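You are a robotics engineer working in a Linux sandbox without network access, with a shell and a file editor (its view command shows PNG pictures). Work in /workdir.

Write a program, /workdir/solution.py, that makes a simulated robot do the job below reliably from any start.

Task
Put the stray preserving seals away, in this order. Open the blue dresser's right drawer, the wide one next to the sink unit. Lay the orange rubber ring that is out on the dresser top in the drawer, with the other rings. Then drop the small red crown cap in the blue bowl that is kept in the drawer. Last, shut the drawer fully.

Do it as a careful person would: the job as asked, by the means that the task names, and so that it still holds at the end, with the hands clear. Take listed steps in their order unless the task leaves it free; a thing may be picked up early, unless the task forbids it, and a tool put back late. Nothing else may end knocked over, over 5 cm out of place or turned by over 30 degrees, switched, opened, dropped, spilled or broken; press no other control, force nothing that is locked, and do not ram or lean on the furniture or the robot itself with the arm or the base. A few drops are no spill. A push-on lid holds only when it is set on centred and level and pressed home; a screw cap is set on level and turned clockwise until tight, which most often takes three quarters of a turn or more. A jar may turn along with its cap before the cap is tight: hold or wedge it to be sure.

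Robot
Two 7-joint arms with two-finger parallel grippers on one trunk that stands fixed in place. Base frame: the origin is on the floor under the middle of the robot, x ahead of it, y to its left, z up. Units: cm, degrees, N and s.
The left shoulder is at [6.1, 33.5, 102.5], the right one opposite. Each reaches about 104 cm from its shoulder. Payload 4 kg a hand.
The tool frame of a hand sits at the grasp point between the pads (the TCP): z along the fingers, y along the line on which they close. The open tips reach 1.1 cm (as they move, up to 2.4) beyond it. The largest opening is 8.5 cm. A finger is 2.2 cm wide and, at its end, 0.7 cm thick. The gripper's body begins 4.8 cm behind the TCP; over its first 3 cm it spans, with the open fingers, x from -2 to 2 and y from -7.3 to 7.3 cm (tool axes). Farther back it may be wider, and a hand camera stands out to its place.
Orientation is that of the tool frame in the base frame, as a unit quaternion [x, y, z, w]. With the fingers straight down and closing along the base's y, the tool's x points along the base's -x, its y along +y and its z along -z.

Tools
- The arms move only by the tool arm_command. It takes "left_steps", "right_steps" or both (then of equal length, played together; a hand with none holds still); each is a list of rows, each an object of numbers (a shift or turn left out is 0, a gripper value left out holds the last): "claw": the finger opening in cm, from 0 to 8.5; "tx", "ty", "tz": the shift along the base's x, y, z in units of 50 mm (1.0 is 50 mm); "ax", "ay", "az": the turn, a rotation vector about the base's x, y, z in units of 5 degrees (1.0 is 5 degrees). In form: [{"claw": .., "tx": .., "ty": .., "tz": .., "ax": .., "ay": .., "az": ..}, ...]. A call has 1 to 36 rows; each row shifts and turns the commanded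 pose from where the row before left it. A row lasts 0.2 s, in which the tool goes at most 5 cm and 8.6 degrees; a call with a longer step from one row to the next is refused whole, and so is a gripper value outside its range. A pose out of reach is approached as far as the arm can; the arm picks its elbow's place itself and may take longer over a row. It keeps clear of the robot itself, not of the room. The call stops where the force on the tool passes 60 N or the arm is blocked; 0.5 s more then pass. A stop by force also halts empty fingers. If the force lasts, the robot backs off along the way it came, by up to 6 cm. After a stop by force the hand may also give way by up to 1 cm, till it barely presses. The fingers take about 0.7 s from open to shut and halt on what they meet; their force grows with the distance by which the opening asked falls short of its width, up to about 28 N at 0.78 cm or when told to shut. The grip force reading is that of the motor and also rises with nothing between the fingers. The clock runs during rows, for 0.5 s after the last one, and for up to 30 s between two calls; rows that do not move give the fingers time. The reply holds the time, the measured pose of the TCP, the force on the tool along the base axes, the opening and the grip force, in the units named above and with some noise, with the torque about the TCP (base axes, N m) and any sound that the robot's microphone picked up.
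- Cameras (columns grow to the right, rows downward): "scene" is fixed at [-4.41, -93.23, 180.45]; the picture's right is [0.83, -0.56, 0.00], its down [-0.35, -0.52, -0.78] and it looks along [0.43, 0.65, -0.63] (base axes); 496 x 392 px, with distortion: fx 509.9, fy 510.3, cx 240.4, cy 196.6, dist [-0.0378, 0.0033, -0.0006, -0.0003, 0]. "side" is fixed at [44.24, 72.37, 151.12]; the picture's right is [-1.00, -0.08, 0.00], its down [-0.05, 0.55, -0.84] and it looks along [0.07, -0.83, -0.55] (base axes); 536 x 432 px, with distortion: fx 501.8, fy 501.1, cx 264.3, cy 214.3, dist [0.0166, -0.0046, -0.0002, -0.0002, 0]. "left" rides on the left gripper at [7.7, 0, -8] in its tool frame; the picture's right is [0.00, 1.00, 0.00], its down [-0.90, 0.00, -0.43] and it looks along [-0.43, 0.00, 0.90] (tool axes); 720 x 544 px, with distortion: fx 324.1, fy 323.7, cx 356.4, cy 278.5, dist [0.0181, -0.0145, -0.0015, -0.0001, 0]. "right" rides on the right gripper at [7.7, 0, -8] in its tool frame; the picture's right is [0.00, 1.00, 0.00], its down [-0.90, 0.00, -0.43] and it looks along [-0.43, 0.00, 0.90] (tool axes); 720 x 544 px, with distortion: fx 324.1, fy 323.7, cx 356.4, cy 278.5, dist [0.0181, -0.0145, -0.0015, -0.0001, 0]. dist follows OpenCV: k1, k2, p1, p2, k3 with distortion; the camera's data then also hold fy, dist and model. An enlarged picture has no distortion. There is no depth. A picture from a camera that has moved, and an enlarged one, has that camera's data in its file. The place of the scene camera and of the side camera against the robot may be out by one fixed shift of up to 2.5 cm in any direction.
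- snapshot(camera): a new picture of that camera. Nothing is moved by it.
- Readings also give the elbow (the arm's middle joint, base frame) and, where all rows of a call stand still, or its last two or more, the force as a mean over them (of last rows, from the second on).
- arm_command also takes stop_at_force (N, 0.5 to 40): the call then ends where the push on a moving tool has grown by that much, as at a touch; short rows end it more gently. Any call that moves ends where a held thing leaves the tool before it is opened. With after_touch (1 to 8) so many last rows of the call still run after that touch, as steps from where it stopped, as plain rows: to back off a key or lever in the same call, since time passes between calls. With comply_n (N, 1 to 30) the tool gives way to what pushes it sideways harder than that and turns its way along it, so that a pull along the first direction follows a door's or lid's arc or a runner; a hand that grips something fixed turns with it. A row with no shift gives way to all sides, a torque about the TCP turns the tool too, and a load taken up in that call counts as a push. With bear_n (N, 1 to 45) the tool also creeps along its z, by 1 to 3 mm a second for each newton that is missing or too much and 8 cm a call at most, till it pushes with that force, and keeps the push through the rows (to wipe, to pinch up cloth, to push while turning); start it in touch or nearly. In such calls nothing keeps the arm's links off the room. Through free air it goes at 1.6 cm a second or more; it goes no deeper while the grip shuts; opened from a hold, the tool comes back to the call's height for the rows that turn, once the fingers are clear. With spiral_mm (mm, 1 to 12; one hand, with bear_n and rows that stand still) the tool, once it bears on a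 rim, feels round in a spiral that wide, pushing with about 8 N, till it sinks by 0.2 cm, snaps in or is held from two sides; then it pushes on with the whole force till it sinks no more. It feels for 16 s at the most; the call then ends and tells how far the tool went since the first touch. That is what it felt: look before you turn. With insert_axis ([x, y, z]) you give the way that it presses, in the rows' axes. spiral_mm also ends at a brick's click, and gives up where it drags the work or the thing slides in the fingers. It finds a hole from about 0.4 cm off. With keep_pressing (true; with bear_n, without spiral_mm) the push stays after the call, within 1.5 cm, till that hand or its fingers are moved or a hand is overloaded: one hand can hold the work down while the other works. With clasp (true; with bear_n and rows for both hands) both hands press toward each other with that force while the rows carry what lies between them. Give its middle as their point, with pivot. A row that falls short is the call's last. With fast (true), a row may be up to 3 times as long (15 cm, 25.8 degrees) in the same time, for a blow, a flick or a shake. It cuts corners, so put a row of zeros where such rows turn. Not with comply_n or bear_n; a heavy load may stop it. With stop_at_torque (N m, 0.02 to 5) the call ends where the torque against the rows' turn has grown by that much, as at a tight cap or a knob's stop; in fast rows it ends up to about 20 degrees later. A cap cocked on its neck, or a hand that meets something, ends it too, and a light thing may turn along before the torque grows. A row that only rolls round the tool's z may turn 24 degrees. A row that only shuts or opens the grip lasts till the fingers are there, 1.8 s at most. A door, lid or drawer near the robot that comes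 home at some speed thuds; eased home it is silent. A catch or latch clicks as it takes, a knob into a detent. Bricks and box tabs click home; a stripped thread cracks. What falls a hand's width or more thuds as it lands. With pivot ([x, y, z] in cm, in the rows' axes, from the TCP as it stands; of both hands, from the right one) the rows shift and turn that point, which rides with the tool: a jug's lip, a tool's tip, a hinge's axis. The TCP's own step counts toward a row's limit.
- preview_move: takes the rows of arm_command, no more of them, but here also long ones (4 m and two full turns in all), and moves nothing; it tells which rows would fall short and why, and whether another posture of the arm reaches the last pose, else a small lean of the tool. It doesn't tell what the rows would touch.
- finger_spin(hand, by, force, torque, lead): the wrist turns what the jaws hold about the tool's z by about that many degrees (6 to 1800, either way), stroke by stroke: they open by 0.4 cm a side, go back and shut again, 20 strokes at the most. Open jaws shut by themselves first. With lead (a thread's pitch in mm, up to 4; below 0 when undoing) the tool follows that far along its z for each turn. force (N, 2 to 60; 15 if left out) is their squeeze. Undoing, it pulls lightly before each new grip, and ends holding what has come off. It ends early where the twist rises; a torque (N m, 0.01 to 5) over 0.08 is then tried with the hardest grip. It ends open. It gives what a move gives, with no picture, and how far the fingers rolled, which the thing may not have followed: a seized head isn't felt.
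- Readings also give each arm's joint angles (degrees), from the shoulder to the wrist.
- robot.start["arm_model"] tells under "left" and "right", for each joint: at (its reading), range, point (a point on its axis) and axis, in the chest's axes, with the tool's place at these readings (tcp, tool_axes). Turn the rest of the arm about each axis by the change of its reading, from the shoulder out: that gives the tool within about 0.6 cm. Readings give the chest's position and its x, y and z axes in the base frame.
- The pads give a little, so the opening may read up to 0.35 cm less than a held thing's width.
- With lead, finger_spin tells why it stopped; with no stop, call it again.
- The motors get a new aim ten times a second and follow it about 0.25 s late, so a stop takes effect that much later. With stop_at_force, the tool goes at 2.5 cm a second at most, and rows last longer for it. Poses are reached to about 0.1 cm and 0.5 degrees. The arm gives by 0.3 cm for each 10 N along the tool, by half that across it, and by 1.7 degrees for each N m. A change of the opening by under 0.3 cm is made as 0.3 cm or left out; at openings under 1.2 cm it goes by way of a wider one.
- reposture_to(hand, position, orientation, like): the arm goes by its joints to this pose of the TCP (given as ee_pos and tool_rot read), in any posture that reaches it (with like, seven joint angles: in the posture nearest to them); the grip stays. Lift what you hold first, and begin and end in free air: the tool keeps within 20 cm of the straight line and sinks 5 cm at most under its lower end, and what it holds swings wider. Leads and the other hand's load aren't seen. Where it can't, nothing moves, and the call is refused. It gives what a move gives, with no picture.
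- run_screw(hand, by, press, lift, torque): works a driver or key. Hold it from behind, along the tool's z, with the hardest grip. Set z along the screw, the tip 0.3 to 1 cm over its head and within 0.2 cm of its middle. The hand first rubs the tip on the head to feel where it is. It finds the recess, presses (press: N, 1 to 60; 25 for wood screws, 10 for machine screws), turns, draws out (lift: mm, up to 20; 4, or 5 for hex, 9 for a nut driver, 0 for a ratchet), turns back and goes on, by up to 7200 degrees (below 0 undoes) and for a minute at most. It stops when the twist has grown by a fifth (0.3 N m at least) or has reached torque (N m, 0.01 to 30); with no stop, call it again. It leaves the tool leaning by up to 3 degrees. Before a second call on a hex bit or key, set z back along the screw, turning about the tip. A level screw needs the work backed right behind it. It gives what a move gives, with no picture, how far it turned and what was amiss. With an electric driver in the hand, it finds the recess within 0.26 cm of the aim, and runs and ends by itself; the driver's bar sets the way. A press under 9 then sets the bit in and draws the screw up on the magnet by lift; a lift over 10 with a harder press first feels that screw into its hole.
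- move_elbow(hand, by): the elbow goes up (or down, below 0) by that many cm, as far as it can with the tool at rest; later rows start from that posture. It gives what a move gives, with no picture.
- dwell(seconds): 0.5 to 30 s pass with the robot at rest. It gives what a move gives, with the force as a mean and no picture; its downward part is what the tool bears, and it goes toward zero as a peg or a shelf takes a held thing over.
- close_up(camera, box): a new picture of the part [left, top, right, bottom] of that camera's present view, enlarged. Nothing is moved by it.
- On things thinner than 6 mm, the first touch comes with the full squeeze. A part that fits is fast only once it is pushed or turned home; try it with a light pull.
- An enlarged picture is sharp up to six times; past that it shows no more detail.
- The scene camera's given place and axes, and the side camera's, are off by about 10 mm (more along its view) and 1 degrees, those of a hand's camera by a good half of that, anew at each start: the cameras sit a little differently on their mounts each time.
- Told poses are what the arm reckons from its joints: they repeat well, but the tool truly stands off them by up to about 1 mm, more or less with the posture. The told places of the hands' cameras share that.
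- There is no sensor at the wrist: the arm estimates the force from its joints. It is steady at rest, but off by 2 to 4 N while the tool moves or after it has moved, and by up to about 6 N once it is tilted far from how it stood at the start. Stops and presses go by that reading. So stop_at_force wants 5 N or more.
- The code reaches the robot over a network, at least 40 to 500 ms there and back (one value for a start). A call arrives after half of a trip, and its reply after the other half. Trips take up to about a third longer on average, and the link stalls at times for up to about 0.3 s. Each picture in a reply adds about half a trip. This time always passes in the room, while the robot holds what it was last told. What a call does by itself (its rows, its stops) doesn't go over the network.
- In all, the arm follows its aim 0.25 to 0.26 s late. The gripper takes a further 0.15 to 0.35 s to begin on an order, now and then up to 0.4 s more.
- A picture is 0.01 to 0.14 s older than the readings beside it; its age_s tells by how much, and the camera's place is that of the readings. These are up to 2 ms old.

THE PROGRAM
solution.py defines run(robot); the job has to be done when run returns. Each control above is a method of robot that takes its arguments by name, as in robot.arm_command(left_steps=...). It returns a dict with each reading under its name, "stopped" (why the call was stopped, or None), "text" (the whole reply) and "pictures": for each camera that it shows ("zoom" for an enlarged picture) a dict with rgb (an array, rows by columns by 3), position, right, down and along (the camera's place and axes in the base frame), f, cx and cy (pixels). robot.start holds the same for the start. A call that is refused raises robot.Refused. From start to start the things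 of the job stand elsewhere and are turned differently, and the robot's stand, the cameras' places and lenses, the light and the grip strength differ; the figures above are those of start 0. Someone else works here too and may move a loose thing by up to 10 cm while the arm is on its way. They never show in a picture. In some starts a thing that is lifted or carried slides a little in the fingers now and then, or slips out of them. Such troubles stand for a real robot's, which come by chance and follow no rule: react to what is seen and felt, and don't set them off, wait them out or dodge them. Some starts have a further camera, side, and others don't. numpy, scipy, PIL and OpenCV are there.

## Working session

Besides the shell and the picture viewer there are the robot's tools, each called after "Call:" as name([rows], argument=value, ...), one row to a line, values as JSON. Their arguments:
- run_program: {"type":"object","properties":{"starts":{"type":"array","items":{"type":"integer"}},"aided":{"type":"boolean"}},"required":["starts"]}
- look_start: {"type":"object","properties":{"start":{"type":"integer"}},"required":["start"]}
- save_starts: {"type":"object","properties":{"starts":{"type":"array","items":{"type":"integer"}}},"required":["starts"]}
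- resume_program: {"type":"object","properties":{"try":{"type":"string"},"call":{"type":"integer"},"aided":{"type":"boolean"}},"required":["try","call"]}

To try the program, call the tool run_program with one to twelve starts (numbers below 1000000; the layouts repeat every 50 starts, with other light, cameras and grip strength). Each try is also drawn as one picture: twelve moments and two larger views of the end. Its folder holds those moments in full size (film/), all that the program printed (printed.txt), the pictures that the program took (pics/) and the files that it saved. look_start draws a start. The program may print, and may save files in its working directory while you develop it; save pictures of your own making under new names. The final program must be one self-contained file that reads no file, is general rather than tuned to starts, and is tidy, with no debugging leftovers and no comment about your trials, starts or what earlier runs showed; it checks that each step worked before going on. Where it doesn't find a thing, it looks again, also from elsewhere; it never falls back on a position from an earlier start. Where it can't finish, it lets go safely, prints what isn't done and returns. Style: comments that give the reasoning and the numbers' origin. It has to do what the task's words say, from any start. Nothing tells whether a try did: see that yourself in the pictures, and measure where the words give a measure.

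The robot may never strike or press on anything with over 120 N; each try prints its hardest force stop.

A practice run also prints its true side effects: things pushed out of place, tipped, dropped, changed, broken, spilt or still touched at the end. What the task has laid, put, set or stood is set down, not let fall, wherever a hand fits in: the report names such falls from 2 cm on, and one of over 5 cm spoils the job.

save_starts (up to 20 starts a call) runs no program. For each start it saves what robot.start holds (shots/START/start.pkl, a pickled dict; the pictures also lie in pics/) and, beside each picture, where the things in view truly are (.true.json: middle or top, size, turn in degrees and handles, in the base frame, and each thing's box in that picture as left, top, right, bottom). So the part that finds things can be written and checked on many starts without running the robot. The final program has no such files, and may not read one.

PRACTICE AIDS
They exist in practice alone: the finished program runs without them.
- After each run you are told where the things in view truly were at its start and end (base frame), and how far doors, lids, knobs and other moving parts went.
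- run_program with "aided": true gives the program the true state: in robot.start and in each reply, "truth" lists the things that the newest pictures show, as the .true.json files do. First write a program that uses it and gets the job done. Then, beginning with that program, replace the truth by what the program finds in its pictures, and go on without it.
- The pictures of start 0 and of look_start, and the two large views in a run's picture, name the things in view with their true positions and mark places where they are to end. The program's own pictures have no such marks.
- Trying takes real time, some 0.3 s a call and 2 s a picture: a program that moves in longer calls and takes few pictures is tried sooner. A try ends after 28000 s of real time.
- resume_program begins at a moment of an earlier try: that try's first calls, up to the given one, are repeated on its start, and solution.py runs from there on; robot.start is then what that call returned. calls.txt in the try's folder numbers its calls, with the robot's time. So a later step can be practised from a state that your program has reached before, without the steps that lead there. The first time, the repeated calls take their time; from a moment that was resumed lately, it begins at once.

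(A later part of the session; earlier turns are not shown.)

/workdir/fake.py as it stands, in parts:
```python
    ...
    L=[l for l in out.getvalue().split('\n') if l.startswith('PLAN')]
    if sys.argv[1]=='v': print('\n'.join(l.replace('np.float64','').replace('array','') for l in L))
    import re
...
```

```bash
cd /workdir; sed -e 's/np.float64//g; s/stopped in row.*/STOP/; s/{.stop_at_force.: 6.0}//' runs/008_start0/printed.txt | awk 'NR<=235' | cut -c1-170 | grep -v -E '^  t.*hop err [0-4]\.' | head -190; ls runs/008_start0
```

```text
PLAN look at the dresser top right 1.19 (0, 0, 0) [ 17.  22. -71. 120. -95. -82.  54.] 2
  t24 r tip [-21.61, 5.04, 107.95] F [0.6, 0.3, 2.7] o 8.51 0.1 q [16, 23, -72, 120, -95, -83, 54]   
SNAP 1 [0.0] [('rubbe', [22.8, 18.0, 89.3], 0), ('red c', [13.1, 6.5, 89.3], 0)]
PLAN the drawer's rail right 3.64 ((0.7778174593052024), -7, 90, 45, 90) [-24.  94. -11. 110.  67. -88. 116.] 4
  t48 r tip [-6.39, -7.79, 71.76] F [-1.4, -1.6, 3.0] o 8.51 0.1 q [-24, 94, -12, 110, 67, -88, 116]   
  t50 r tip [-5.53, -6.93, 71.74] F [-1.5, -1.7, 3.1] o 3.17 0.1 q [-24, 94, -12, 110, 67, -88, 116]   
SNAP 2 [0.0] [('rubbe', [22.8, 18.0, 89.3], 0), ('red c', [13.1, 6.5, 89.3], 0)]
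  t52 r tip [-2.29, -6.99, 71.82] F [-0.2, -1.8, 2.0] o 3.17 0.1 q [-24, 92, -13, 105, 66, -85, 111]   
  t55 r tip [-0.83, -7.04, 71.82] F [-4.3, -2.3, 3.0] o 3.17 0.1 q [-23, 92, -13, 103, 66, -84, 109]  STOP
FRONT -0.05411870322298473
  t56 r tip [-1.15, -7.0, 71.81] F [-2.5, -1.5, 3.3] o 3.17 0.1 q [-23, 92, -13, 103, 66, -84, 109]   
  t58 r tip [-1.07, -6.96, 71.74] F [-2.1, -2.0, 3.2] o 1.21 27.8 q [-23, 92, -13, 103, 66, -84, 109]   
  t60 r tip [-9.49, -6.95, 71.75] F [0.8, 0.4, 1.5] o 1.21 27.8 q [-26, 96, -10, 115, 69, -91, 123]   
  t62 r tip [-9.63, -7.02, 71.85] F [-0.4, -1.9, 2.7] o 3.17 0.2 q [-26, 96, -10, 115, 70, -91, 122]   
  t63 r tip [-12.21, -7.02, 71.82] F [-1.4, -2.9, 1.3] o 3.17 0.0 q [-27, 98, -9, 118, 72, -93, 127]   
PLAN the drawer's front left 4.75 (0, 10, 0, 0) [ 24.  62. -52.  50.  54.  79. 117.] 3
  t92 l tip [-4.63, 0.02, 87.78] F [1.2, 0.7, -1.3] o 8.51 0.0 q [24, 62, -53, 51, 54, 79, 116]   
  t95 l tip [-4.38, 0.04, 86.45] F [1.5, 1.2, 0.5] o 0.0 22.4 q [24, 62, -53, 50, 54, 79, 116]   
SNAP 3 [8.42] [('rubbe', [22.8, 18.0, 89.3], 0), ('red c', [13.1, 6.5, 89.3], 0)]
  t98 l tip [-3.37, -0.04, 80.55] F [1.0, 0.1, 0.2] o 0.0 22.7 q [24, 67, -51, 52, 56, 73, 116]   
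  t103 l tip [-26.56, 0.05, 80.65] F [3.5, 1.2, -0.6] o 0.0 22.5 q [29, 51, -51, 93, 57, 60, 80]   
  t104 l tip [-25.08, -0.02, 80.56] F [0.5, 1.0, -0.3] o 0.0 22.3 q [28, 52, -51, 91, 57, 61, 82]   
  t106 l tip [-26.21, -0.0, 86.58] F [2.0, 0.8, -0.9] o 0.0 22.7 q [28, 47, -55, 89, 52, 67, 85]   
WIDE 31.0
  t108 l tip [-26.44, -0.01, 87.81] F [1.7, 0.6, -0.8] o 8.51 0.1 q [28, 47, -54, 88, 51, 67, 85]   
PLAN look at the drawer right 0.83 (0, 0, 0) [  6.  14. -46. 108.  26.  55. -64.] 2
  t117 r tip [-33.89, -47.49, 107.56] F [-1.8, -0.6, 0.4] o 3.17 0.0 q [-18, 3, 20, 95, 7, 82, 35] hop err 5.6  
  t119 r tip [-23.81, -35.88, 103.4] F [-1.8, -1.4, 2.6] o 3.17 0.1 q [-9, 6, 0, 99, 13, 73, 3] hop err 5.5  
  t126 r tip [-25.11, -0.06, 97.04] F [-1.0, -0.2, 2.9] o 3.17 0.0 q [7, 13, -44, 108, 26, 55, -64]   
SNAP 4 [29.67] [('rubbe', [22.8, 18.0, 89.3], 0), ('red c', [13.1, 6.5, 89.3], 0)]
CONTENTS rings [[14.9, 4.9], [22.4, 12.4], [27.0, 2.6]] bowl [[26.9, -15.5]] clips [[8.1, -10.6], [15.5, -7.6], [11.6, -11.0], [14.4, -10.7], [8.0, -14.9], [10.3, -14.7],
PLAN look at the dresser top right 0.44 (0, 0, 0) [  33.   13.  -46.  120.   80.   69. -123.] 2
  t133 r tip [-20.53, 4.96, 107.37] F [1.2, -1.1, 3.2] o 3.17 0.0 q [33, 13, -46, 120, 80, 70, -124]   
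SNAP 5 [29.67] [('rubbe', [22.8, 18.0, 89.3], 0), ('red c', [13.1, 6.5, 89.3], 0)]
  t146 r tip [-40.26, -49.68, 108.51] F [-0.4, -0.9, 2.0] o 3.19 0.0 q [-26, 2, 11, 96, 17, 86, 29] hop err 8.2  
  t149 r tip [-46.55, -52.81, 111.74] F [-0.5, -0.8, 1.2] o 3.17 0.0 q [-41, -1, 26, 90, 0, 91, 68] hop err 10.4  
PLAN the ring left 2.26 (1, 40, 0, 0, array([ 5., 20., 89.])) [ 48.  67.  81.  64. -78.  54.  19.] 5
  t161 l tip [19.5, 22.23, 94.55] F [0.1, -0.2, -0.3] o 8.51 0.1 q [47, 65, 77, 65, -74, 51, 19]   
  t163 l tip [20.31, 22.24, 93.63] F [0.0, -0.2, -0.6] o 3.19 0.1 q [47, 65, 77, 65, -74, 51, 19]   
SNAP 6 [29.67] [('rubbe', [22.8, 18.0, 89.3], 0), ('red c', [13.1, 6.5, 89.3], 0)]
  t165 l tip [23.6, 22.24, 90.43] F [1.1, -0.4, -0.2] o 3.19 0.1 q [42, 70, 75, 57, -74, 51, 14]   
  t168 l tip [23.52, 22.28, 89.72] F [0.1, 0.6, 2.5] o 3.19 0.6 q [43, 70, 75, 57, -74, 50, 15]  STOP
TOUCH True [-0.07  0.01  0.01]
  t169 l tip [23.55, 22.28, 89.82] F [1.4, 0.8, 1.1] o 3.19 0.0 q [43, 70, 75, 57, -74, 50, 15]   
SNAP 7 [29.67] [('rubbe', [22.8, 18.0, 89.3], 0), ('red c', [13.1, 6.5, 89.3], 0)]
  t171 l tip [23.6, 22.27, 89.78] F [1.4, 0.8, 0.8] o 0.59 26.7 q [43, 70, 75, 57, -74, 50, 15]   
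GRIP 0.59
  t172 l tip [23.59, 22.28, 91.3] F [0.8, 0.1, -1.0] o 0.59 26.3 q [42, 69, 75, 56, -73, 51, 14]   
  t174 l tip [20.34, 22.23, 93.46] F [1.1, -1.0, -1.3] o 0.59 26.4 q [47, 64, 75, 64, -72, 50, 18]   
SNAP 8 [29.67] [('rubbe', [19.8, 18.2, 93.0], 0), ('red c', [13.1, 6.5, 89.3], 0)]
  t177 l tip [5.76, 24.16, 93.05] F [3.1, 0.5, -1.1] o 0.59 25.8 q [65, 53, 77, 99, -78, 40, 39]   
SNAP 9 [29.67] [('rubbe', [5.3, 20.2, 92.6], 0), ('red c', [13.1, 6.5, 89.3], 0)]
  t179 l tip [5.86, 24.34, 90.45] F [0.5, 0.4, -0.1] o 0.59 26.2 q [64, 54, 74, 101, -84, 37, 43]   
SNAP 10 [29.67] [('rubbe', [5.4, 20.3, 90.1], 0), ('red c', [13.1, 6.5, 89.3], 0)]
  t182 l tip [5.82, 24.36, 89.72] F [0.2, -1.0, 1.4] o 0.59 26.5 q [63, 54, 73, 101, -85, 36, 44]  STOP
SET True [ 0.02  0.11 -0.  ]
  t183 l tip [5.93, 24.3, 89.86] F [-0.6, -0.4, 0.5] o 0.59 26.8 q [63, 54, 73, 101, -84, 36, 44]   
  t185 l tip [5.9, 24.31, 89.86] F [-0.7, -0.3, 0.6] o 2.4 0.0 q [63, 54, 73, 101, -84, 36, 44]   
  t186 l tip [5.79, 24.38, 91.85] F [-0.1, -1.2, -1.2] o 2.4 0.0 q [64, 53, 75, 100, -80, 37, 41]   
  t187 l tip [2.62, 24.16, 93.57] F [-0.4, -1.0, 0.1] o 2.4 0.1 q [69, 50, 78, 104, -78, 38, 40]   
SNAP 11 [29.67] [('rubbe', [5.5, 20.3, 89.3], 0), ('red c', [13.1, 6.5, 89.3], 0)]
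  t190 l tip [1.82, 24.2, 94.52] F [-0.9, -0.7, 0.5] o 8.51 0.1 q [69, 50, 78, 104, -77, 38, 40]   
  t198 l tip [-46.57, 71.23, 112.95] F [2.5, -1.3, -0.1] o 8.51 0.0 q [-36, -1, 32, 90, 0, 91, 68] hop err 6.4  
PLAN look at the dresser top right 1.16 (0, 0, 0) [ 17.  22. -71. 120. -95. -82.  54.] 2
  t213 r tip [-20.53, 4.98, 107.33] F [-2.5, -0.6, 3.1] o 3.17 0.1 q [16, 23, -72, 120, -95, -82, 54]   
SNAP 12 [29.67] [('rubbe', [5.5, 20.3, 89.3], 0), ('red c', [13.1, 6.5, 89.3], 0)]
  t225 r tip [-14.76, -44.61, 110.04] F [1.5, 0.5, 1.4] o 3.17 0.2 q [-28, 4, 7, 96, -18, 56, 64] hop err 7.3  
  t228 r tip [-46.54, -52.82, 111.62] F [-1.0, -0.4, 2.9] o 3.17 0.1 q [-44, -1, 24, 90, 0, 91, 68] hop err 12.9  
PLAN the ring left 1.76 (-1, 10, 0, 0, array([-17.5,  17. ,  73.6])) [ 34.  50.  28.  47. -19.  77. -15.] 2
  t237 l tip [4.57, 16.08, 95.42] F [1.3, -0.4, 0.7] o 8.51 0.0 q [34, 50, 26, 47, -18, 77, -15]   
  t238 l tip [4.79, 16.06, 94.26] F [0.9, -0.3, 0.8] o 3.19 0.0 q [34, 50, 26, 47, -18, 77, -15]   
SNAP 13 [29.67] [('rubbe', [5.5, 20.3, 89.3], 0), ('red c', [13.1, 6.5, 89.3], 0)]
  t241 l tip [5.78, 16.06, 89.83] F [2.1, 0.7, -0.2] o 3.19 0.1 q [33, 53, 26, 49, -18, 72, -14]   
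  t243 l tip [5.79, 16.04, 89.24] F [0.5, 0.2, 1.5] o 3.19 0.3 q [33, 53, 26, 50, -18, 71, -14]  STOP
TOUCH True [0.04 0.   0.05]
  t244 l tip [5.8, 16.03, 89.35] F [1.8, 0.0, 0.7] o 3.19 0.1 q [33, 53, 26, 50, -18, 71, -14]   
SNAP 14 [29.67] [('rubbe', [5.5, 20.3, 89.3], 0), ('red c', [13.1, 6.5, 89.3], 0)]
  t246 l tip [5.85, 15.98, 89.4] F [1.5, -2.1, 3.2] o 0.59 27.1 q [33, 53, 26, 50, -18, 71, -14]   
GRIP 0.59
  t247 l tip [5.76, 16.05, 90.8] F [0.7, -0.1, -2.1] o 0.59 26.6 q [33, 53, 26, 48, -18, 73, -15]   
  t249 l tip [4.93, 16.05, 94.06] F [1.2, 0.8, -2.6] o 0.59 26.3 q [34, 50, 26, 47, -17, 76, -15]   
SNAP 15 [29.67] [('rubbe', [4.5, 20.1, 94.1], 2), ('red c', [13.1, 6.5, 89.3], 0)]
  t252 l tip [-17.32, 12.82, 93.0] F [1.0, 1.2, -1.9] o 0.59 26.7 q [59, 27, 30, 93, -9, 55, -28]   
SNAP 16 [29.67] [('rubbe', [-17.7, 16.9, 93.0], 2), ('red c', [13.1, 6.5, 89.3], 0)]
  t257 l tip [-17.13, 12.67, 74.56] F [-0.4, 1.5, -0.5] o 0.59 26.7 q [53, 44, 20, 104, -17, 28, -24]   
SNAP 17 [29.67] [('rubbe', [-17.5, 16.8, 74.6], 3), ('red c', [13.1, 6.5, 89.3], 0)]
  t260 l tip [-17.17, 12.67, 74.0] F [0.2, 0.4, 0.8] o 0.59 26.4 q [53, 44, 20, 104, -17, 27, -24]  STOP
SET True [ 0.08 -0.08  0.2 ]
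  t261 l tip [-17.18, 12.65, 74.13] F [1.5, 0.7, -0.4] o 0.59 26.1 q [53, 44, 20, 104, -17, 27, -24]   
  t262 l tip [-17.18, 12.64, 74.15] F [1.5, 0.8, -0.3] o 2.4 0.1 q [53, 44, 20, 104, -17, 27, -24]   
  t263 l tip [-17.14, 12.67, 76.08] F [1.2, 0.8, -1.3] o 2.4 0.1 q [54, 42, 21, 103, -16, 30, -24]   
  t265 l tip [-17.24, 12.72, 85.86] F [-0.2, 0.6, -1.9] o 2.4 0.0 q [57, 32, 26, 99, -11, 44, -28]   
SNAP 18 [29.67] [('red c', [13.1, 6.5, 89.3], 0)]
  t268 l tip [-17.46, 12.73, 87.14] F [-0.3, 0.3, -1.8] o 8.51 0.1 q [57, 32, 26, 99, -11, 44, -28]   
  t269 r tip [-46.52, -52.79, 111.64] F [-2.0, -1.3, 2.0] o 3.17 0.0 q [-44, -1, 24, 90, 0, 91, 68] hop err 12.8  
PLAN look at the drawer left 0.38 (0, 0, 0) [ 58.  27.  -2.  83.  15.  63. -66.] 2
  t273 l tip [-25.47, 0.08, 98.14] F [0.0, 1.5, -0.8] o 8.51 0.1 q [59, 27, -1, 82, 15, 63, -66]   
SNAP 19 [29.67] [('red c', [13.1, 6.5, 89.3], 0)]
  t276 r tip [-46.52, -52.79, 111.64] F [-1.5, -2.2, 2.0] o 3.17 0.1 q [-44, -1, 24, 90, 0, 91, 68] hop err 12.8  
PLAN look at the dresser top left 1.05 (-8, 0, 0) [  53.   17.  -20.   98.   64.   64. -101.] 2
  t281 l tip [-18.38, 4.95, 110.36] F [-0.3, -0.5, -2.1] o 8.51 0.2 q [54, 17, -19, 98, 64, 64, -101]   
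SNAP 20 [29.67] [('red c', [13.1, 6.5, 89.3], 0)]
  t284 r tip [-46.52, -52.79, 111.64] F [-2.5, -2.6, 2.5] o 3.17 0.0 q [-44, -1, 24, 90, 0, 91, 68] hop err 12.8  
PLAN the cap left 2.53 (30, 0, 45, 0, 0) [ 21.  57. -38.  47.  56.  65. -55.] 2
  t290 l tip [10.75, 6.52, 94.91] F [-0.4, 0.9, 1.0] o 8.51 0.0 q [21, 56, -36, 48, 55, 64, -56]   
  t291 l tip [11.23, 6.5, 94.14] F [-0.5, 0.8, 1.1] o 5.24 0.0 q [21, 56, -37, 48, 55, 64, -56]   
SNAP 21 [29.67] [('red c', [13.1, 6.5, 89.3], 0)]
  t293 l tip [13.85, 6.49, 90.19] F [1.1, -0.9, 1.3] o 5.24 0.1 q [22, 62, -36, 43, 55, 62, -52]   
  t296 l tip [13.9, 6.49, 89.59] F [0.1, -0.3, 1.2] o 5.24 0.1 q [22, 62, -35, 43, 54, 62, -53]  STOP
TOUCH True [0.03 0.   0.04]
  t297 l tip [13.74, 6.49, 89.87] F [1.2, 0.0, -1.3] o 5.24 0.0 q [22, 62, -35, 44, 54, 62, -53]   
SNAP 22 [29.67] [('red c', [13.1, 6.5, 89.3], 0)]
  t299 l tip [13.89, 6.47, 89.65] F [1.0, 0.4, -1.0] o 3.04 27.5 q [22, 62, -35, 44, 54, 62, -53]   
GRIP 3.04
  t300 l tip [13.89, 6.46, 91.23] F [1.1, 0.5, -2.5] o 3.04 28.0 q [22, 61, -35, 42, 54, 63, -52]   
  t302 l tip [11.36, 6.51, 93.76] F [1.9, -0.5, -0.8] o 3.04 27.9 q [22, 56, -35, 47, 53, 64, -55]   
SNAP 23 [29.67] [('red c', [10.6, 6.6, 93.4], 0)]
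  t307 l tip [-13.3, -15.34, 92.95] F [1.5, -1.2, -0.1] o 3.04 27.6 q [59, 53, -23, 62, 68, 69, -100]   
  t309 l tip [-11.32, -15.6, 84.31] F [1.9, -0.4, 0.7] o 3.04 27.9 q [58, 60, -21, 63, 73, 63, -106]   
SNAP 24 [29.67] [('red c', [-12.0, -15.5, 83.8], 15)]
  t312 l tip [-3.28, -15.44, 76.47] F [0.3, -1.5, 0.7] o 3.04 27.9 q [54, 71, -18, 54, 75, 55, -103]   
SNAP 25 [29.67] [('red c', [-4.0, -15.3, 75.9], 15)]
  t314 l tip [-3.42, -15.45, 76.54] F [1.2, -1.0, 0.2] o 4.25 0.2 q [54, 71, -18, 53, 74, 56, -103]   
  t316 l tip [-11.37, -15.48, 84.55] F [0.7, -1.7, -0.2] o 4.25 0.1 q [58, 60, -21, 64, 73, 62, -107]   
SNAP 26 [29.67] [('red c', [-4.3, -15.4, 74.3], 0)]
  t319 l tip [-13.5, -15.57, 93.05] F [1.1, -2.1, 0.0] o 4.25 0.0 q [59, 54, -24, 61, 69, 70, -99]   
  t320 l tip [-14.18, -15.49, 93.86] F [0.9, -1.1, -0.3] o 8.47 0.0 q [59, 54, -24, 61, 69, 70, -99]   
  t322 r tip [-46.52, -52.79, 111.64] F [-1.1, -0.3, 3.5] o 3.17 0.0 q [-44, -1, 24, 90, 0, 91, 68] hop err 12.8  
PLAN look at the drawer left 0.27 (0, 0, 0) [ 35.  33. -42.  81.  38.  71. -83.] 2
  t326 l tip [-25.53, -0.04, 98.14] F [0.7, -1.5, -1.3] o 8.47 0.1 q [35, 33, -41, 82, 37, 70, -82]   
SNAP 27 [29.67] [('red c', [-4.3, -15.4, 74.3], 0)]
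  t328 r tip [-46.52, -52.79, 111.64] F [-0.9, -0.9, 2.1] o 3.19 0.0 q [-44, -1, 24, 90, 0, 91, 68] hop err 12.8  
PLAN push the drawer left 1.29 ((0.9010672487178912), 0, 35, 0, 180) [  52.   45.  -48.  108.   75.   72. -140.] 2
  t334 l tip [-35.12, 0.03, 85.64] F [2.0, 0.5, -2.3] o 8.47 0.0 q [54, 44, -45, 108, 74, 70, -139]   
  t336 l tip [-34.4, 0.02, 84.6] F [2.1, 0.6, -2.3] o 0.0 22.4 q [54, 44, -45, 108, 74, 70, -139]   
  t338 l tip [-34.45, -0.1, 79.55] F [2.1, -0.7, 0.2] o 0.0 23.0 q [56, 49, -41, 109, 79, 67, -146]   
  t342 l tip [-14.95, 0.09, 79.53] F [-2.2, -3.3, -1.0] o 0.0 17.9 q [37, 52, -37, 97, 85, 57, -122]   
  t344 l tip [-19.7, 0.07, 79.66] F [1.3, -0.2, 0.7] o 0.0 22.4 q [41, 51, -38, 102, 85, 60, -128]   
  t346 l tip [-20.43, 0.04, 80.65] F [1.4, 0.1, 0.8] o 8.51 0.2 q [41, 51, -38, 101, 84, 60, -128]   
  t348 r tip [-46.52, -52.8, 111.64] F [-1.6, -0.1, 2.0] o 3.19 0.1 q [-44, -1, 24, 90, 0, 91, 68] hop err 12.8  
PLAN push the drawer left 0.17 ((0.7070663706551933), 0, 50, 0, 180) [  49.   49.  -32.  105.   94.   67. -139.] 2
  t351 l tip [-18.2, 0.0, 85.4] F [0.9, -2.0, 0.1] o 8.51 0.2 q [50, 49, -31, 105, 93, 67, -139]   
  t353 l tip [-17.22, -0.0, 84.58] F [1.1, -2.1, -0.1] o 0.0 20.4 q [50, 49, -31, 105, 93, 67, -139]   
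  t355 l tip [-17.21, -0.04, 79.55] F [1.0, -0.3, 0.9] o 0.0 20.9 q [51, 54, -28, 105, 98, 66, -146]   
  t359 l tip [-2.2, -0.05, 79.58] F [-2.0, -0.9, -1.3] o 0.0 19.9 q [40, 58, -24, 90, 101, 54, -130]   
  t362 l tip [-0.78, 0.03, 79.66] F [-2.1, -0.3, -0.8] o 0.0 18.1 q [39, 58, -24, 88, 101, 54, -128] {'stop_at_force': 12} STOP
SHUT AT -0.07212046811006945
  t363 l tip [-5.64, -0.04, 79.59] F [1.1, -2.5, 0.4] o 0.0 20.3 q [42, 56, -24, 94, 101, 57, -134]   
  t365 l tip [-6.61, -0.05, 80.36] F [1.3, -1.8, 0.1] o 8.47 0.0 q [42, 57, -24, 94, 101, 56, -133]   
  t367 r tip [-46.52, -52.79, 111.64] F [-1.3, -1.0, 1.8] o 3.19 0.0 q [-44, -1, 24, 90, 0, 91, 68] hop err 12.8  
PLAN look at the dresser top left 0.27 (0, 0, 0) [  51.   22.  -34.  107.   79.   74. -121.] 2
  t371 l tip [-21.56, 4.98, 107.88] F [1.4, -0.1, -1.8] o 8.47 0.0 q [51, 22, -33, 108, 79, 74, -122]   
SNAP 28 [-0.0] [('red c', [25.4, -15.5, 74.3], 0)]
calls.txt
film
film.png
pics
printed.txt
solution.py
view01.pkl
view02.pkl
view03.pkl
view04.pkl
view05.pkl
view06.pkl
view07.pkl
view08.pkl
view09.pkl
view10.pkl
view11.pkl
view12.pkl
view13.pkl
view14.pkl
view15.pkl
view16.pkl
view17.pkl
view18.pkl
view19.pkl
view20.pkl
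view21.pkl
view22.pkl
view23.pkl
view24.pkl
view25.pkl
view26.pkl
view27.pkl
view28.pkl
```

```bash
cd /workdir; cat mk.sh; cat src/00_head.py src/10_arm.py
```

```text
cat src/00_head.py src/10_arm.py src/20_camera.py src/30_body.py src/40_eyes_aided.py src/50_job.py src/90_dbg.py > solution.py
"""Put the stray preserving seals away in the blue dresser's right drawer.

The order of work: find the dresser, open the drawer, lay the rubber ring beside
the other rings, drop the crown cap in the blue bowl, shut the drawer.

Everything is found with the hand cameras. The robot may stand near, far or askew,
so no posture is fixed: each step offers many ways to hold the hand, and a planner
takes one that keeps the whole arm clear of the furniture and of its joint limits.

Units are cm, degrees and N. A pose is a 4 x 4 matrix in the base frame. "Dresser
coordinates" have their origin on the floor under the middle of the shut drawer's
front, x into the dresser, y to the left and z up.
"""

import itertools
from collections import namedtuple

import cv2
import numpy as np
from scipy.ndimage import map_coordinates
from scipy.optimize import least_squares
from scipy.spatial import cKDTree
from scipy.spatial.transform import Rotation

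SIDES = ("left", "right")
OTHER = {"left": "right", "right": "left"}

# The dresser's build, measured by triangulation and by touch (dresser coordinates).
TOP_Z = 89.0             # the work top
TOP_EDGE_X = -1.0        # its black front edge overhangs the drawer fronts
TOP_UNDER_Z = 86.2       # lower border of that edge
TOP_RIGHT_Y = -27.6      # its end at the sink unit
FRONT_HALF = 27.2        # half the drawer front's width
FRONT_TOP_Z = 82.6       # the drawer front's upper edge
FRONT_THICK = 2.9        # the blue front together with the box wall behind it
RAIL_Z, RAIL_THICK, RAIL_DEPTH = 71.8, 1.2, 2.1  # the flat pull rail along its foot
FLOOR_Z = 73.6           # the drawer's floor
FLOOR_HALF = 23.8        # half that floor's width
TRAVEL = 32.2            # from shut to the end stop

# The things' sizes.
RING_RADIUS, RING_THICK = 4.25, 0.8   # to the middle of the wall; the wall's diameter
CAP_RADIUS, CAP_HEIGHT = 1.55, 0.6
BOWL_RADIUS, BOWL_RIM_Z, BOWL_FLOOR_Z = 6.4, 77.8, 74.3

# The hand, from the robot's description.
FULL_OPENING = 8.5
FINGER_HALF = 1.1        # half a finger's width
CAMERA_AT = np.array([7.7, 0.0, -8.0])
CAMERA_TILT = 25.5       # by which it looks across the fingers: asin(0.43)


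class Trouble(Exception):
    """A step did not work out; the message says what."""


# ----------------------------------------------------------------------------
# Geometry
# ----------------------------------------------------------------------------

def unit(v):
    return v / np.maximum(np.linalg.norm(v, axis=-1, keepdims=True), 1e-9)


def turn(vector):
    """Rotation matrix of a rotation vector in degrees."""
    return Rotation.from_rotvec(np.asarray(vector, float), degrees=True).as_matrix()


def make_pose(axes, position):
    pose = np.eye(4)
    pose[:3, :3], pose[:3, 3] = axes, position
    return pose


def shifted(pose, shift):
    return make_pose(pose[:3, :3], pose[:3, 3] + shift)


def transform(pose, points):
    return np.asarray(points) @ pose[:3, :3].T + pose[:3, 3]


def pose_steps(start, goal):
    """The shift and the rotation vector that lead from one pose to another."""
    spin = Rotation.from_matrix(goal[:3, :3] @ start[:3, :3].T).as_rotvec(degrees=True)
    return goal[:3, 3] - start[:3, 3], spin


def straight_legs(poses, count):
    """`count` poses along each straight leg of routes given as (routes, poses, 4, 4)."""
    start, goal = poses[:, :-1], poses[:, 1:]
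    relative = goal[..., :3, :3] @ np.swapaxes(start[..., :3, :3], -1, -2)
    spin = Rotation.from_matrix(relative.reshape(-1, 3, 3)).as_rotvec()
    legs = []
    for share in np.arange(1, count + 1) / count:
        pose = start + share * (goal - start)
        part = Rotation.from_rotvec(share * spin).as_matrix().reshape(relative.shape)
        pose[..., :3, :3] = part @ start[..., :3, :3]
        legs.append(pose)
    legs = np.stack(legs, axis=2).reshape(len(poses), -1, 4, 4)
    return np.concatenate([poses[:, :1], legs], axis=1)


def box_distance(points, low, high):
    outside = np.maximum(np.maximum(low - points, points - high), 0)
    return np.sqrt(np.einsum("...i,...i", outside, outside))


def tip_length(opening):
    """How far the finger tips reach past the TCP: 1.1 cm open, 2.4 cm shut.

    The fingers swing on 5.7 cm links, so the tips follow a circle between these.
    """
    return np.sqrt(5.7 ** 2 - (opening / 2 - 0.62) ** 2) - 3.3


class Dresser:
    """Where the dresser stands, how far its drawer is out, and what is in the way."""

    def __init__(self, x, y, yaw):
        self.drawn = 0.0
        self.move_to(x, y, yaw)

    def move_to(self, x, y, yaw):
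        self.place = np.array([x, y, yaw], float)
        self.frame = make_pose(turn([0, 0, yaw]), [x, y, 0])
        self.inward = self.frame[:3, 0]

    def to_base(self, points):
        return transform(self.frame, points)

    def to_local(self, points):
        return (np.asarray(points) - self.frame[:3, 3]) @ self.frame[:3, :3]

    def hand_axes(self, lean, heading, roll=180):
        """Tool axes: fingers `lean` degrees from straight down, toward `heading`.

        Heading 0 is into the dresser, positive to the left. With roll 180 the hand
        camera is on top, where it stays off the surface; with 0 it is underneath.
        """
        down = np.diag([-1.0, 1.0, -1.0])
        return (self.frame[:3, :3] @ turn([0, 0, heading]) @ turn([0, -lean, 0])
                @ down @ turn([0, 0, roll]))

    def tip_pose(self, tip, axes, opening):
        """The pose that puts the middle between the finger tips at a local point."""
        return make_pose(axes, self.to_base(tip) - tip_length(opening) * axes[:, 2])

    def boxes(self, drawn):
        """Obstacles as (x0, x1, y0, y1, z0, z1), with the drawer out by `drawn`."""
        front = -drawn
        return np.array([
            (TOP_EDGE_X, 55, -28, 84, TOP_UNDER_Z, TOP_Z),   # work top
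            (-0.3, 55, -28, 84, FRONT_TOP_Z, TOP_Z),         # frame over the drawers
            (0, 55, -28, 84, 0, FLOOR_Z),                    # cupboard below
            (0, 55, 25, 84, 0, TOP_Z),                       # left drawer
            (-RAIL_DEPTH, 0, 27, 84, 71, 72.5),              # its rail
            (-3.3, 0, -3.5, 58, 64.8, 66.2),                 # door handles
            (12.3, 55, -28, 84, 123, 220),                   # upper cupboard
            (8.5, 13, 20, 35, 126, 145),                     # its handles
            (26.3, 55, -28, 84, 108.5, 124),                 # box under it
            (23.5, 55, 8, 84, 110, 124),                     # scoops under it
            (17, 55, -28, -24, TOP_Z, 124),                  # its side wall
            (28, 44, -22, -5, TOP_Z, 94),                    # pot lid
            (17.5, 23.5, 34.5, 45.5, TOP_Z, 111),            # spray bottle
            (3, 55, 45, 84, TOP_Z, 96),                      # sponge and brush
            (-2, 60, -200, -27.6, 0, 87),                    # sink unit
            (-5.5, 0, -200, -40, 50, 78),                    # its handles
            (10, 60, -200, -28, 87, 113),                    # bottles on it
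            (-30, 60, 84, 250, 0, 95),                       # table beyond the dresser
            (front, front + FRONT_THICK, -FRONT_HALF, FRONT_HALF, 70.8, FRONT_TOP_Z),
            (front - RAIL_DEPTH, front, -FRONT_HALF, FRONT_HALF, 71.2, 72.4),
            (front, 55, -26, 26, 71, FLOOR_Z + 1),           # floor, with flat things
            (front, 55, -26, -24, 71, 82),                   # side walls
            (front, 55, 24, 26, 71, 82),
        ], np.float32)


# ----------------------------------------------------------------------------
# Arm model and planner
# ----------------------------------------------------------------------------

# The robot's own plate, mast with head, and pedestal, as boxes in the base frame.
PLATE = (-12, 16.2, -46.5, 46.5, 69, 74.2)
TRUNK = np.array([PLATE, (-9, -1, -4, 4, 74, 145), (-16, 5, -13, 13, 140, 175),
                  (-9, 9, -9, 9, 0, 70)], np.float32)
# Balls along shoulder-elbow, elbow-wrist and the wrist; the joint housings set the radii.
LINK_SHARES = np.linspace(0, 1, 6)[:, None]
LINK_RADII = np.array([6.0] * 6 + [6.0] + [5.0] * 5)


def hand_balls(opening, with_tips):
    """Balls (x, y, z, radius) in the tool frame that cover the hand."""
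    half, tip = opening / 2, tip_length(opening)
    balls = [(0, 0, z, 3.9) for z in (-12, -15.5, -19, -22.5, -26)]
    balls += [(8.3, 0, -10, 2.2), (5.5, 0, -12.3, 1.4), (6, 0, -16, 2.3)]  # cameras
    for s in (-1, 1):
        balls += [(0, s * (half + 1.3), tip - 4.4, 2.0), (0, s * (half + 1.6), tip - 6.8, 2.1),
                  (0, s * (4.4 + opening / 9), -7.5, 2.2), (0, s * 1.8, -9, 2.7),
                  (6, s * 3, -16, 2.3),                                    # wrist camera
                  (-4.8, s, -10.2, 1.7), (-4.8, s, -12.2, 1.7)]            # plug housing
        if with_tips:
            balls += [(0, s * (half + 0.4), tip - 1.0, 1.4)]
    return np.array(balls, np.float32)


class Arm:
    """Kinematics of one arm, for many postures at once."""

    def __init__(self, side, start):
        model = start["arm_model"][side]
        chest = make_pose(np.array(start["chest axes"]).T, start["chest position"])
        self.rest = np.array(model["at"])
        self.low, self.high = np.array(model["range"]).T
        self.axes = unit(np.array(model["axis"]) @ chest[:3, :3].T)
        self.points = transform(chest, model["point"])
        tool_axes = Rotation.from_matrix(np.array(model["tool_axes"]).T).as_matrix()
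        self.tool = chest @ make_pose(tool_axes, model["tcp"])
        self.twists = np.zeros((7, 4, 4))
        for twist, axis, point in zip(self.twists, self.axes, self.points):
            twist[:3, :3] = np.cross(np.eye(3), axis)
            twist[:3, 3] = -np.cross(axis, point)
        # A table of postures with the upper arm raised, to start searches from.
        low, high = self.low + 10, self.high - 10
        low[1] = -60
        self.table = np.random.default_rng(0).uniform(low, high, (60000, 7))
        self.index = cKDTree(self.features(self.forward(self.table)[0]))

    @staticmethod
    def features(pose):
        wrist = pose[..., :3, 3] - 31 * pose[..., :3, 2]
        return np.concatenate([wrist, 20 * pose[..., :3, 2], 10 * pose[..., :3, 0]], -1)

    def forward(self, joints):
        """Tool poses, and the joints' points and axes, for (n, 7) joint angles."""
        angles = np.radians(joints - self.rest)[..., None, None]
        chain = np.broadcast_to(np.eye(4), (len(joints), 4, 4))
        points, axes = [], []
        for j, twist in enumerate(self.twists):
            points.append(chain[:, :3, :3] @ self.points[j] + chain[:, :3, 3])
            axes.append(chain[:, :3, :3] @ self.axes[j])
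            chain = chain @ (np.eye(4) + np.sin(angles[:, j]) * twist
                             + (1 - np.cos(angles[:, j])) * (twist @ twist))
        return chain @ self.tool, np.stack(points, 1), np.stack(axes, 1)

    def solve(self, joints, goals, rounds):
        """Move postures to the goal poses by least joint motion; also tell which arrive."""
        for _ in range(rounds + 1):
            pose, points, axes = self.forward(joints)
            spin = np.cross(pose[:, :3, :3], goals[:, :3, :3], axis=1).sum(axis=2) / 2
            miss = np.concatenate([goals[:, :3, 3] - pose[:, :3, 3], 30 * spin], 1)
            lever = np.cross(axes, pose[:, None, :3, 3] - points)
            jacobian = np.concatenate([lever, 30 * axes], 2)
            damped = np.swapaxes(jacobian, 1, 2) @ jacobian + np.eye(6)
            step = np.degrees(jacobian @ np.linalg.solve(damped, miss[..., None]))[..., 0]
            step /= np.maximum(1, np.abs(step).max(axis=1, keepdims=True) / 25)
            joints = np.clip(joints + step, self.low, self.high)
        facing = np.einsum("nij,nij->n", pose[:, :3, :3], goals[:, :3, :3]) > 2
        return joints, facing & (np.linalg.norm(miss, axis=1) < 0.5)

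    def link_balls(self, joints):
        """Tool poses and the centres of the balls on upper arm and forearm."""
        pose, points, _ = self.forward(joints)
        shoulder, elbow, wrist = (points[:, j, None] for j in (1, 3, 5))
        return pose, np.concatenate([shoulder + LINK_SHARES * (elbow - shoulder),
                                     elbow + LINK_SHARES * (wrist - elbow)], 1)

    def all_balls(self, joints):
        """(x, y, z, radius) of the whole arm in one posture, as an obstacle."""
        pose, links = self.link_balls(joints[None])
        hand = hand_balls(FULL_OPENING, True)
        return np.vstack([np.c_[links[0], LINK_RADII], self.column(),
                          np.c_[transform(pose[0], hand[:, :3]), hand[:, 3]]])

    def column(self):
        """Balls on the fixed column under the shoulder."""
        return np.array([(*self.points[0, :2], z, 5.5) for z in (77, 83, 89, 95, 102)])


class Space:
    """Clearances of one arm from the furniture, the trunk, the other arm and itself."""

    def __init__(self, arm, dresser, others, hand):
        self.arm, self.dresser, self.others, self.hand = arm, dresser, others, hand

    def gap(self, centres, radii, drawn):
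        """The least gap of each set of (n, balls, 3) centres to all that stands still."""
        centres = centres.astype(np.float32)
        local = self.dresser.to_local(centres).astype(np.float32)
        nearest = np.full(centres.shape[:2], np.inf, np.float32)
        for points, boxes in ((local, self.dresser.boxes(drawn)), (centres, TRUNK)):
            for box in boxes:
                nearest = np.minimum(nearest, box_distance(points, box[::2], box[1::2]))
        for ball in self.others:
            nearest = np.minimum(nearest, box_distance(centres, ball[:3], ball[:3]) - ball[3])
        return (nearest - radii).min(axis=1)

    def hand_centres(self, poses):
        return self.hand[:, :3] @ np.swapaxes(poses[:, :3, :3], 1, 2) + poses[:, None, :3, 3]

    def hand_gap(self, poses, drawn):
        return self.gap(self.hand_centres(poses), self.hand[:, 3], drawn)

    def link_gap(self, joints, drawn):
        pose, links = self.arm.link_balls(joints)
        # The hand and the forearm's far half can also meet their own column and upper arm.
        outer = np.concatenate([links[:, 9:], self.hand_centres(pose)], 1)
        column = np.broadcast_to(self.arm.column()[:, :3], (len(joints), 5, 3))
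        inner = np.concatenate([column, links[:, 1:3]], 1)
        own = np.linalg.norm(outer[:, :, None] - inner[:, None], axis=3).min(axis=2)
        own = (own - np.r_[LINK_RADII[9:], self.hand[:, 3]] - 6).min(axis=1)
        return np.minimum(own, self.gap(links[:, 1:], LINK_RADII[1:], drawn))

    def posture_gap(self, joints):
        drawn = self.dresser.drawn
        return np.minimum(self.link_gap(joints, drawn),
                          self.hand_gap(self.arm.forward(joints)[0], drawn))

    def find_path(self, start, goal):
        """Postures from start to goal, joined by free straight joint moves, or None.

        Two random trees grow toward each other; then corners are cut where possible.
        """
        ends = self.posture_gap(np.array([start, goal]))

        def free_part(a, b):
            """The postures, 2 degrees apart, on the way from a to b till one is too near."""
            way = np.linspace(a, b, int(np.abs(b - a).max() / 2) + 2)
            # 3 cm is wanted, less only near an end that itself has less.
            need = np.full(len(way), 3.0)
            for end, gap in zip((start, goal), ends):
                need = np.minimum(need, gap - 0.3 + 0.06 * np.abs(way - end).max(axis=1))
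            blocked = np.flatnonzero(self.posture_gap(way) < need)
            return (way, True) if len(blocked) == 0 else (way[:max(blocked[0], 1)], False)

        if free_part(start, goal)[1]:
            return [start, goal]
        rng = np.random.default_rng(0)
        low = np.maximum(np.minimum(start, goal) - 45, self.arm.low + 5)
        high = np.minimum(np.maximum(start, goal) + 45, self.arm.high - 5)
        trees = [[start]], [[goal]]  # each node is kept as its whole branch
        for attempt in range(400):
            aim, tips = rng.uniform(low, high), []
            for tree in trees[::1 if attempt % 2 else -1]:
                branch = min(tree, key=lambda b: np.linalg.norm(b[-1] - aim))
                way, whole = free_part(branch[-1], aim)
                aim = way[-1] if whole and tips else way[min(len(way) * 2 // 3, 25)]
                tree.append(branch + [aim])
                tips.append(aim)
            if whole:
                nodes = trees[0][-1] + trees[1][-1][::-1]
                path, here = [start], 0
                while here < len(nodes) - 1:
                    here = next((k for k in range(len(nodes) - 1, here + 1, -1)
                                 if free_part(nodes[here], nodes[k])[1]), here + 1)
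                    path.append(nodes[here])
                return path
        return None


# One way to do a step: the hand, the poses that it passes in straight lines, how far
# the drawer is out at each of them, a cost, and what the step wants to remember.
Way = namedtuple("Way", "side poses drawn cost note", defaults=(None, 0.0, None))
LEG_SAMPLES = 4


def shortfall(have, want):
    return np.maximum(0, 1 - have / want) ** 2


def rate_ways(space, ways, now, from_here):
    """[(cost, way, first posture)] for the ways that one arm can go, in several postures."""
    arm = space.arm
    poses = straight_legs(np.array([way.poses for way in ways]), LEG_SAMPLES)
    count, length = poses.shape[:2]
    keys = ways[0].drawn or [space.dresser.drawn] * len(ways[0].poses)
    drawn = np.interp(np.arange(length) / LEG_SAMPLES, np.arange(len(keys)), keys)
    hand = np.min([space.hand_gap(poses[:, k], drawn[k]) for k in range(length)], axis=0)
    which = np.flatnonzero(hand > 0.3)
    if from_here or len(which) == 0:
        joints = np.tile(now, (len(which), 1))
    else:
        seeds = arm.table[arm.index.query(arm.features(poses[which, 0]), 16)[1]]
        seeds[:, 0] = now
        joints, which = seeds.reshape(-1, 7), np.repeat(which, 16)
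    first, links = joints, np.full(len(which), np.inf)
    limits, elbow, wrist = links.copy(), links.copy(), links.copy()
    for k in range(length):
        if len(which) == 0:
            return []
        joints, keep = arm.solve(joints, poses[which, k], 12 if k == 0 else 3)
        first = joints if k == 0 else first
        links = np.minimum(links, space.link_gap(joints, drawn[k]))
        limits = np.minimum(limits, np.minimum(joints - arm.low, arm.high - joints).min(axis=1))
        elbow = np.minimum(elbow, joints[:, 3])           # 0: stretched out
        wrist = np.minimum(wrist, np.abs(joints[:, 5]))   # 0: two wrist axes in line
        keep &= (links > 1.5) & (limits > 4) & (elbow > 12)
        which, joints, first, links, limits, elbow, wrist = (
            a[keep] for a in (which, joints, first, links, limits, elbow, wrist))
    # The arm picks its elbow's place itself on straight moves, so the links and the
    # joints are given much more room than the hand, whose path is certain.
    cost = (6 * shortfall(hand[which], 2) + 6 * shortfall(links, 7) + 6 * shortfall(limits, 25)
            + 4 * shortfall(elbow, 45) + 3 * shortfall(wrist, 25)
            + np.linalg.norm(first - now, axis=1) / 200)
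    return [(c + ways[w].cost, ways[w], q) for c, w, q in zip(cost, which, first)]
```

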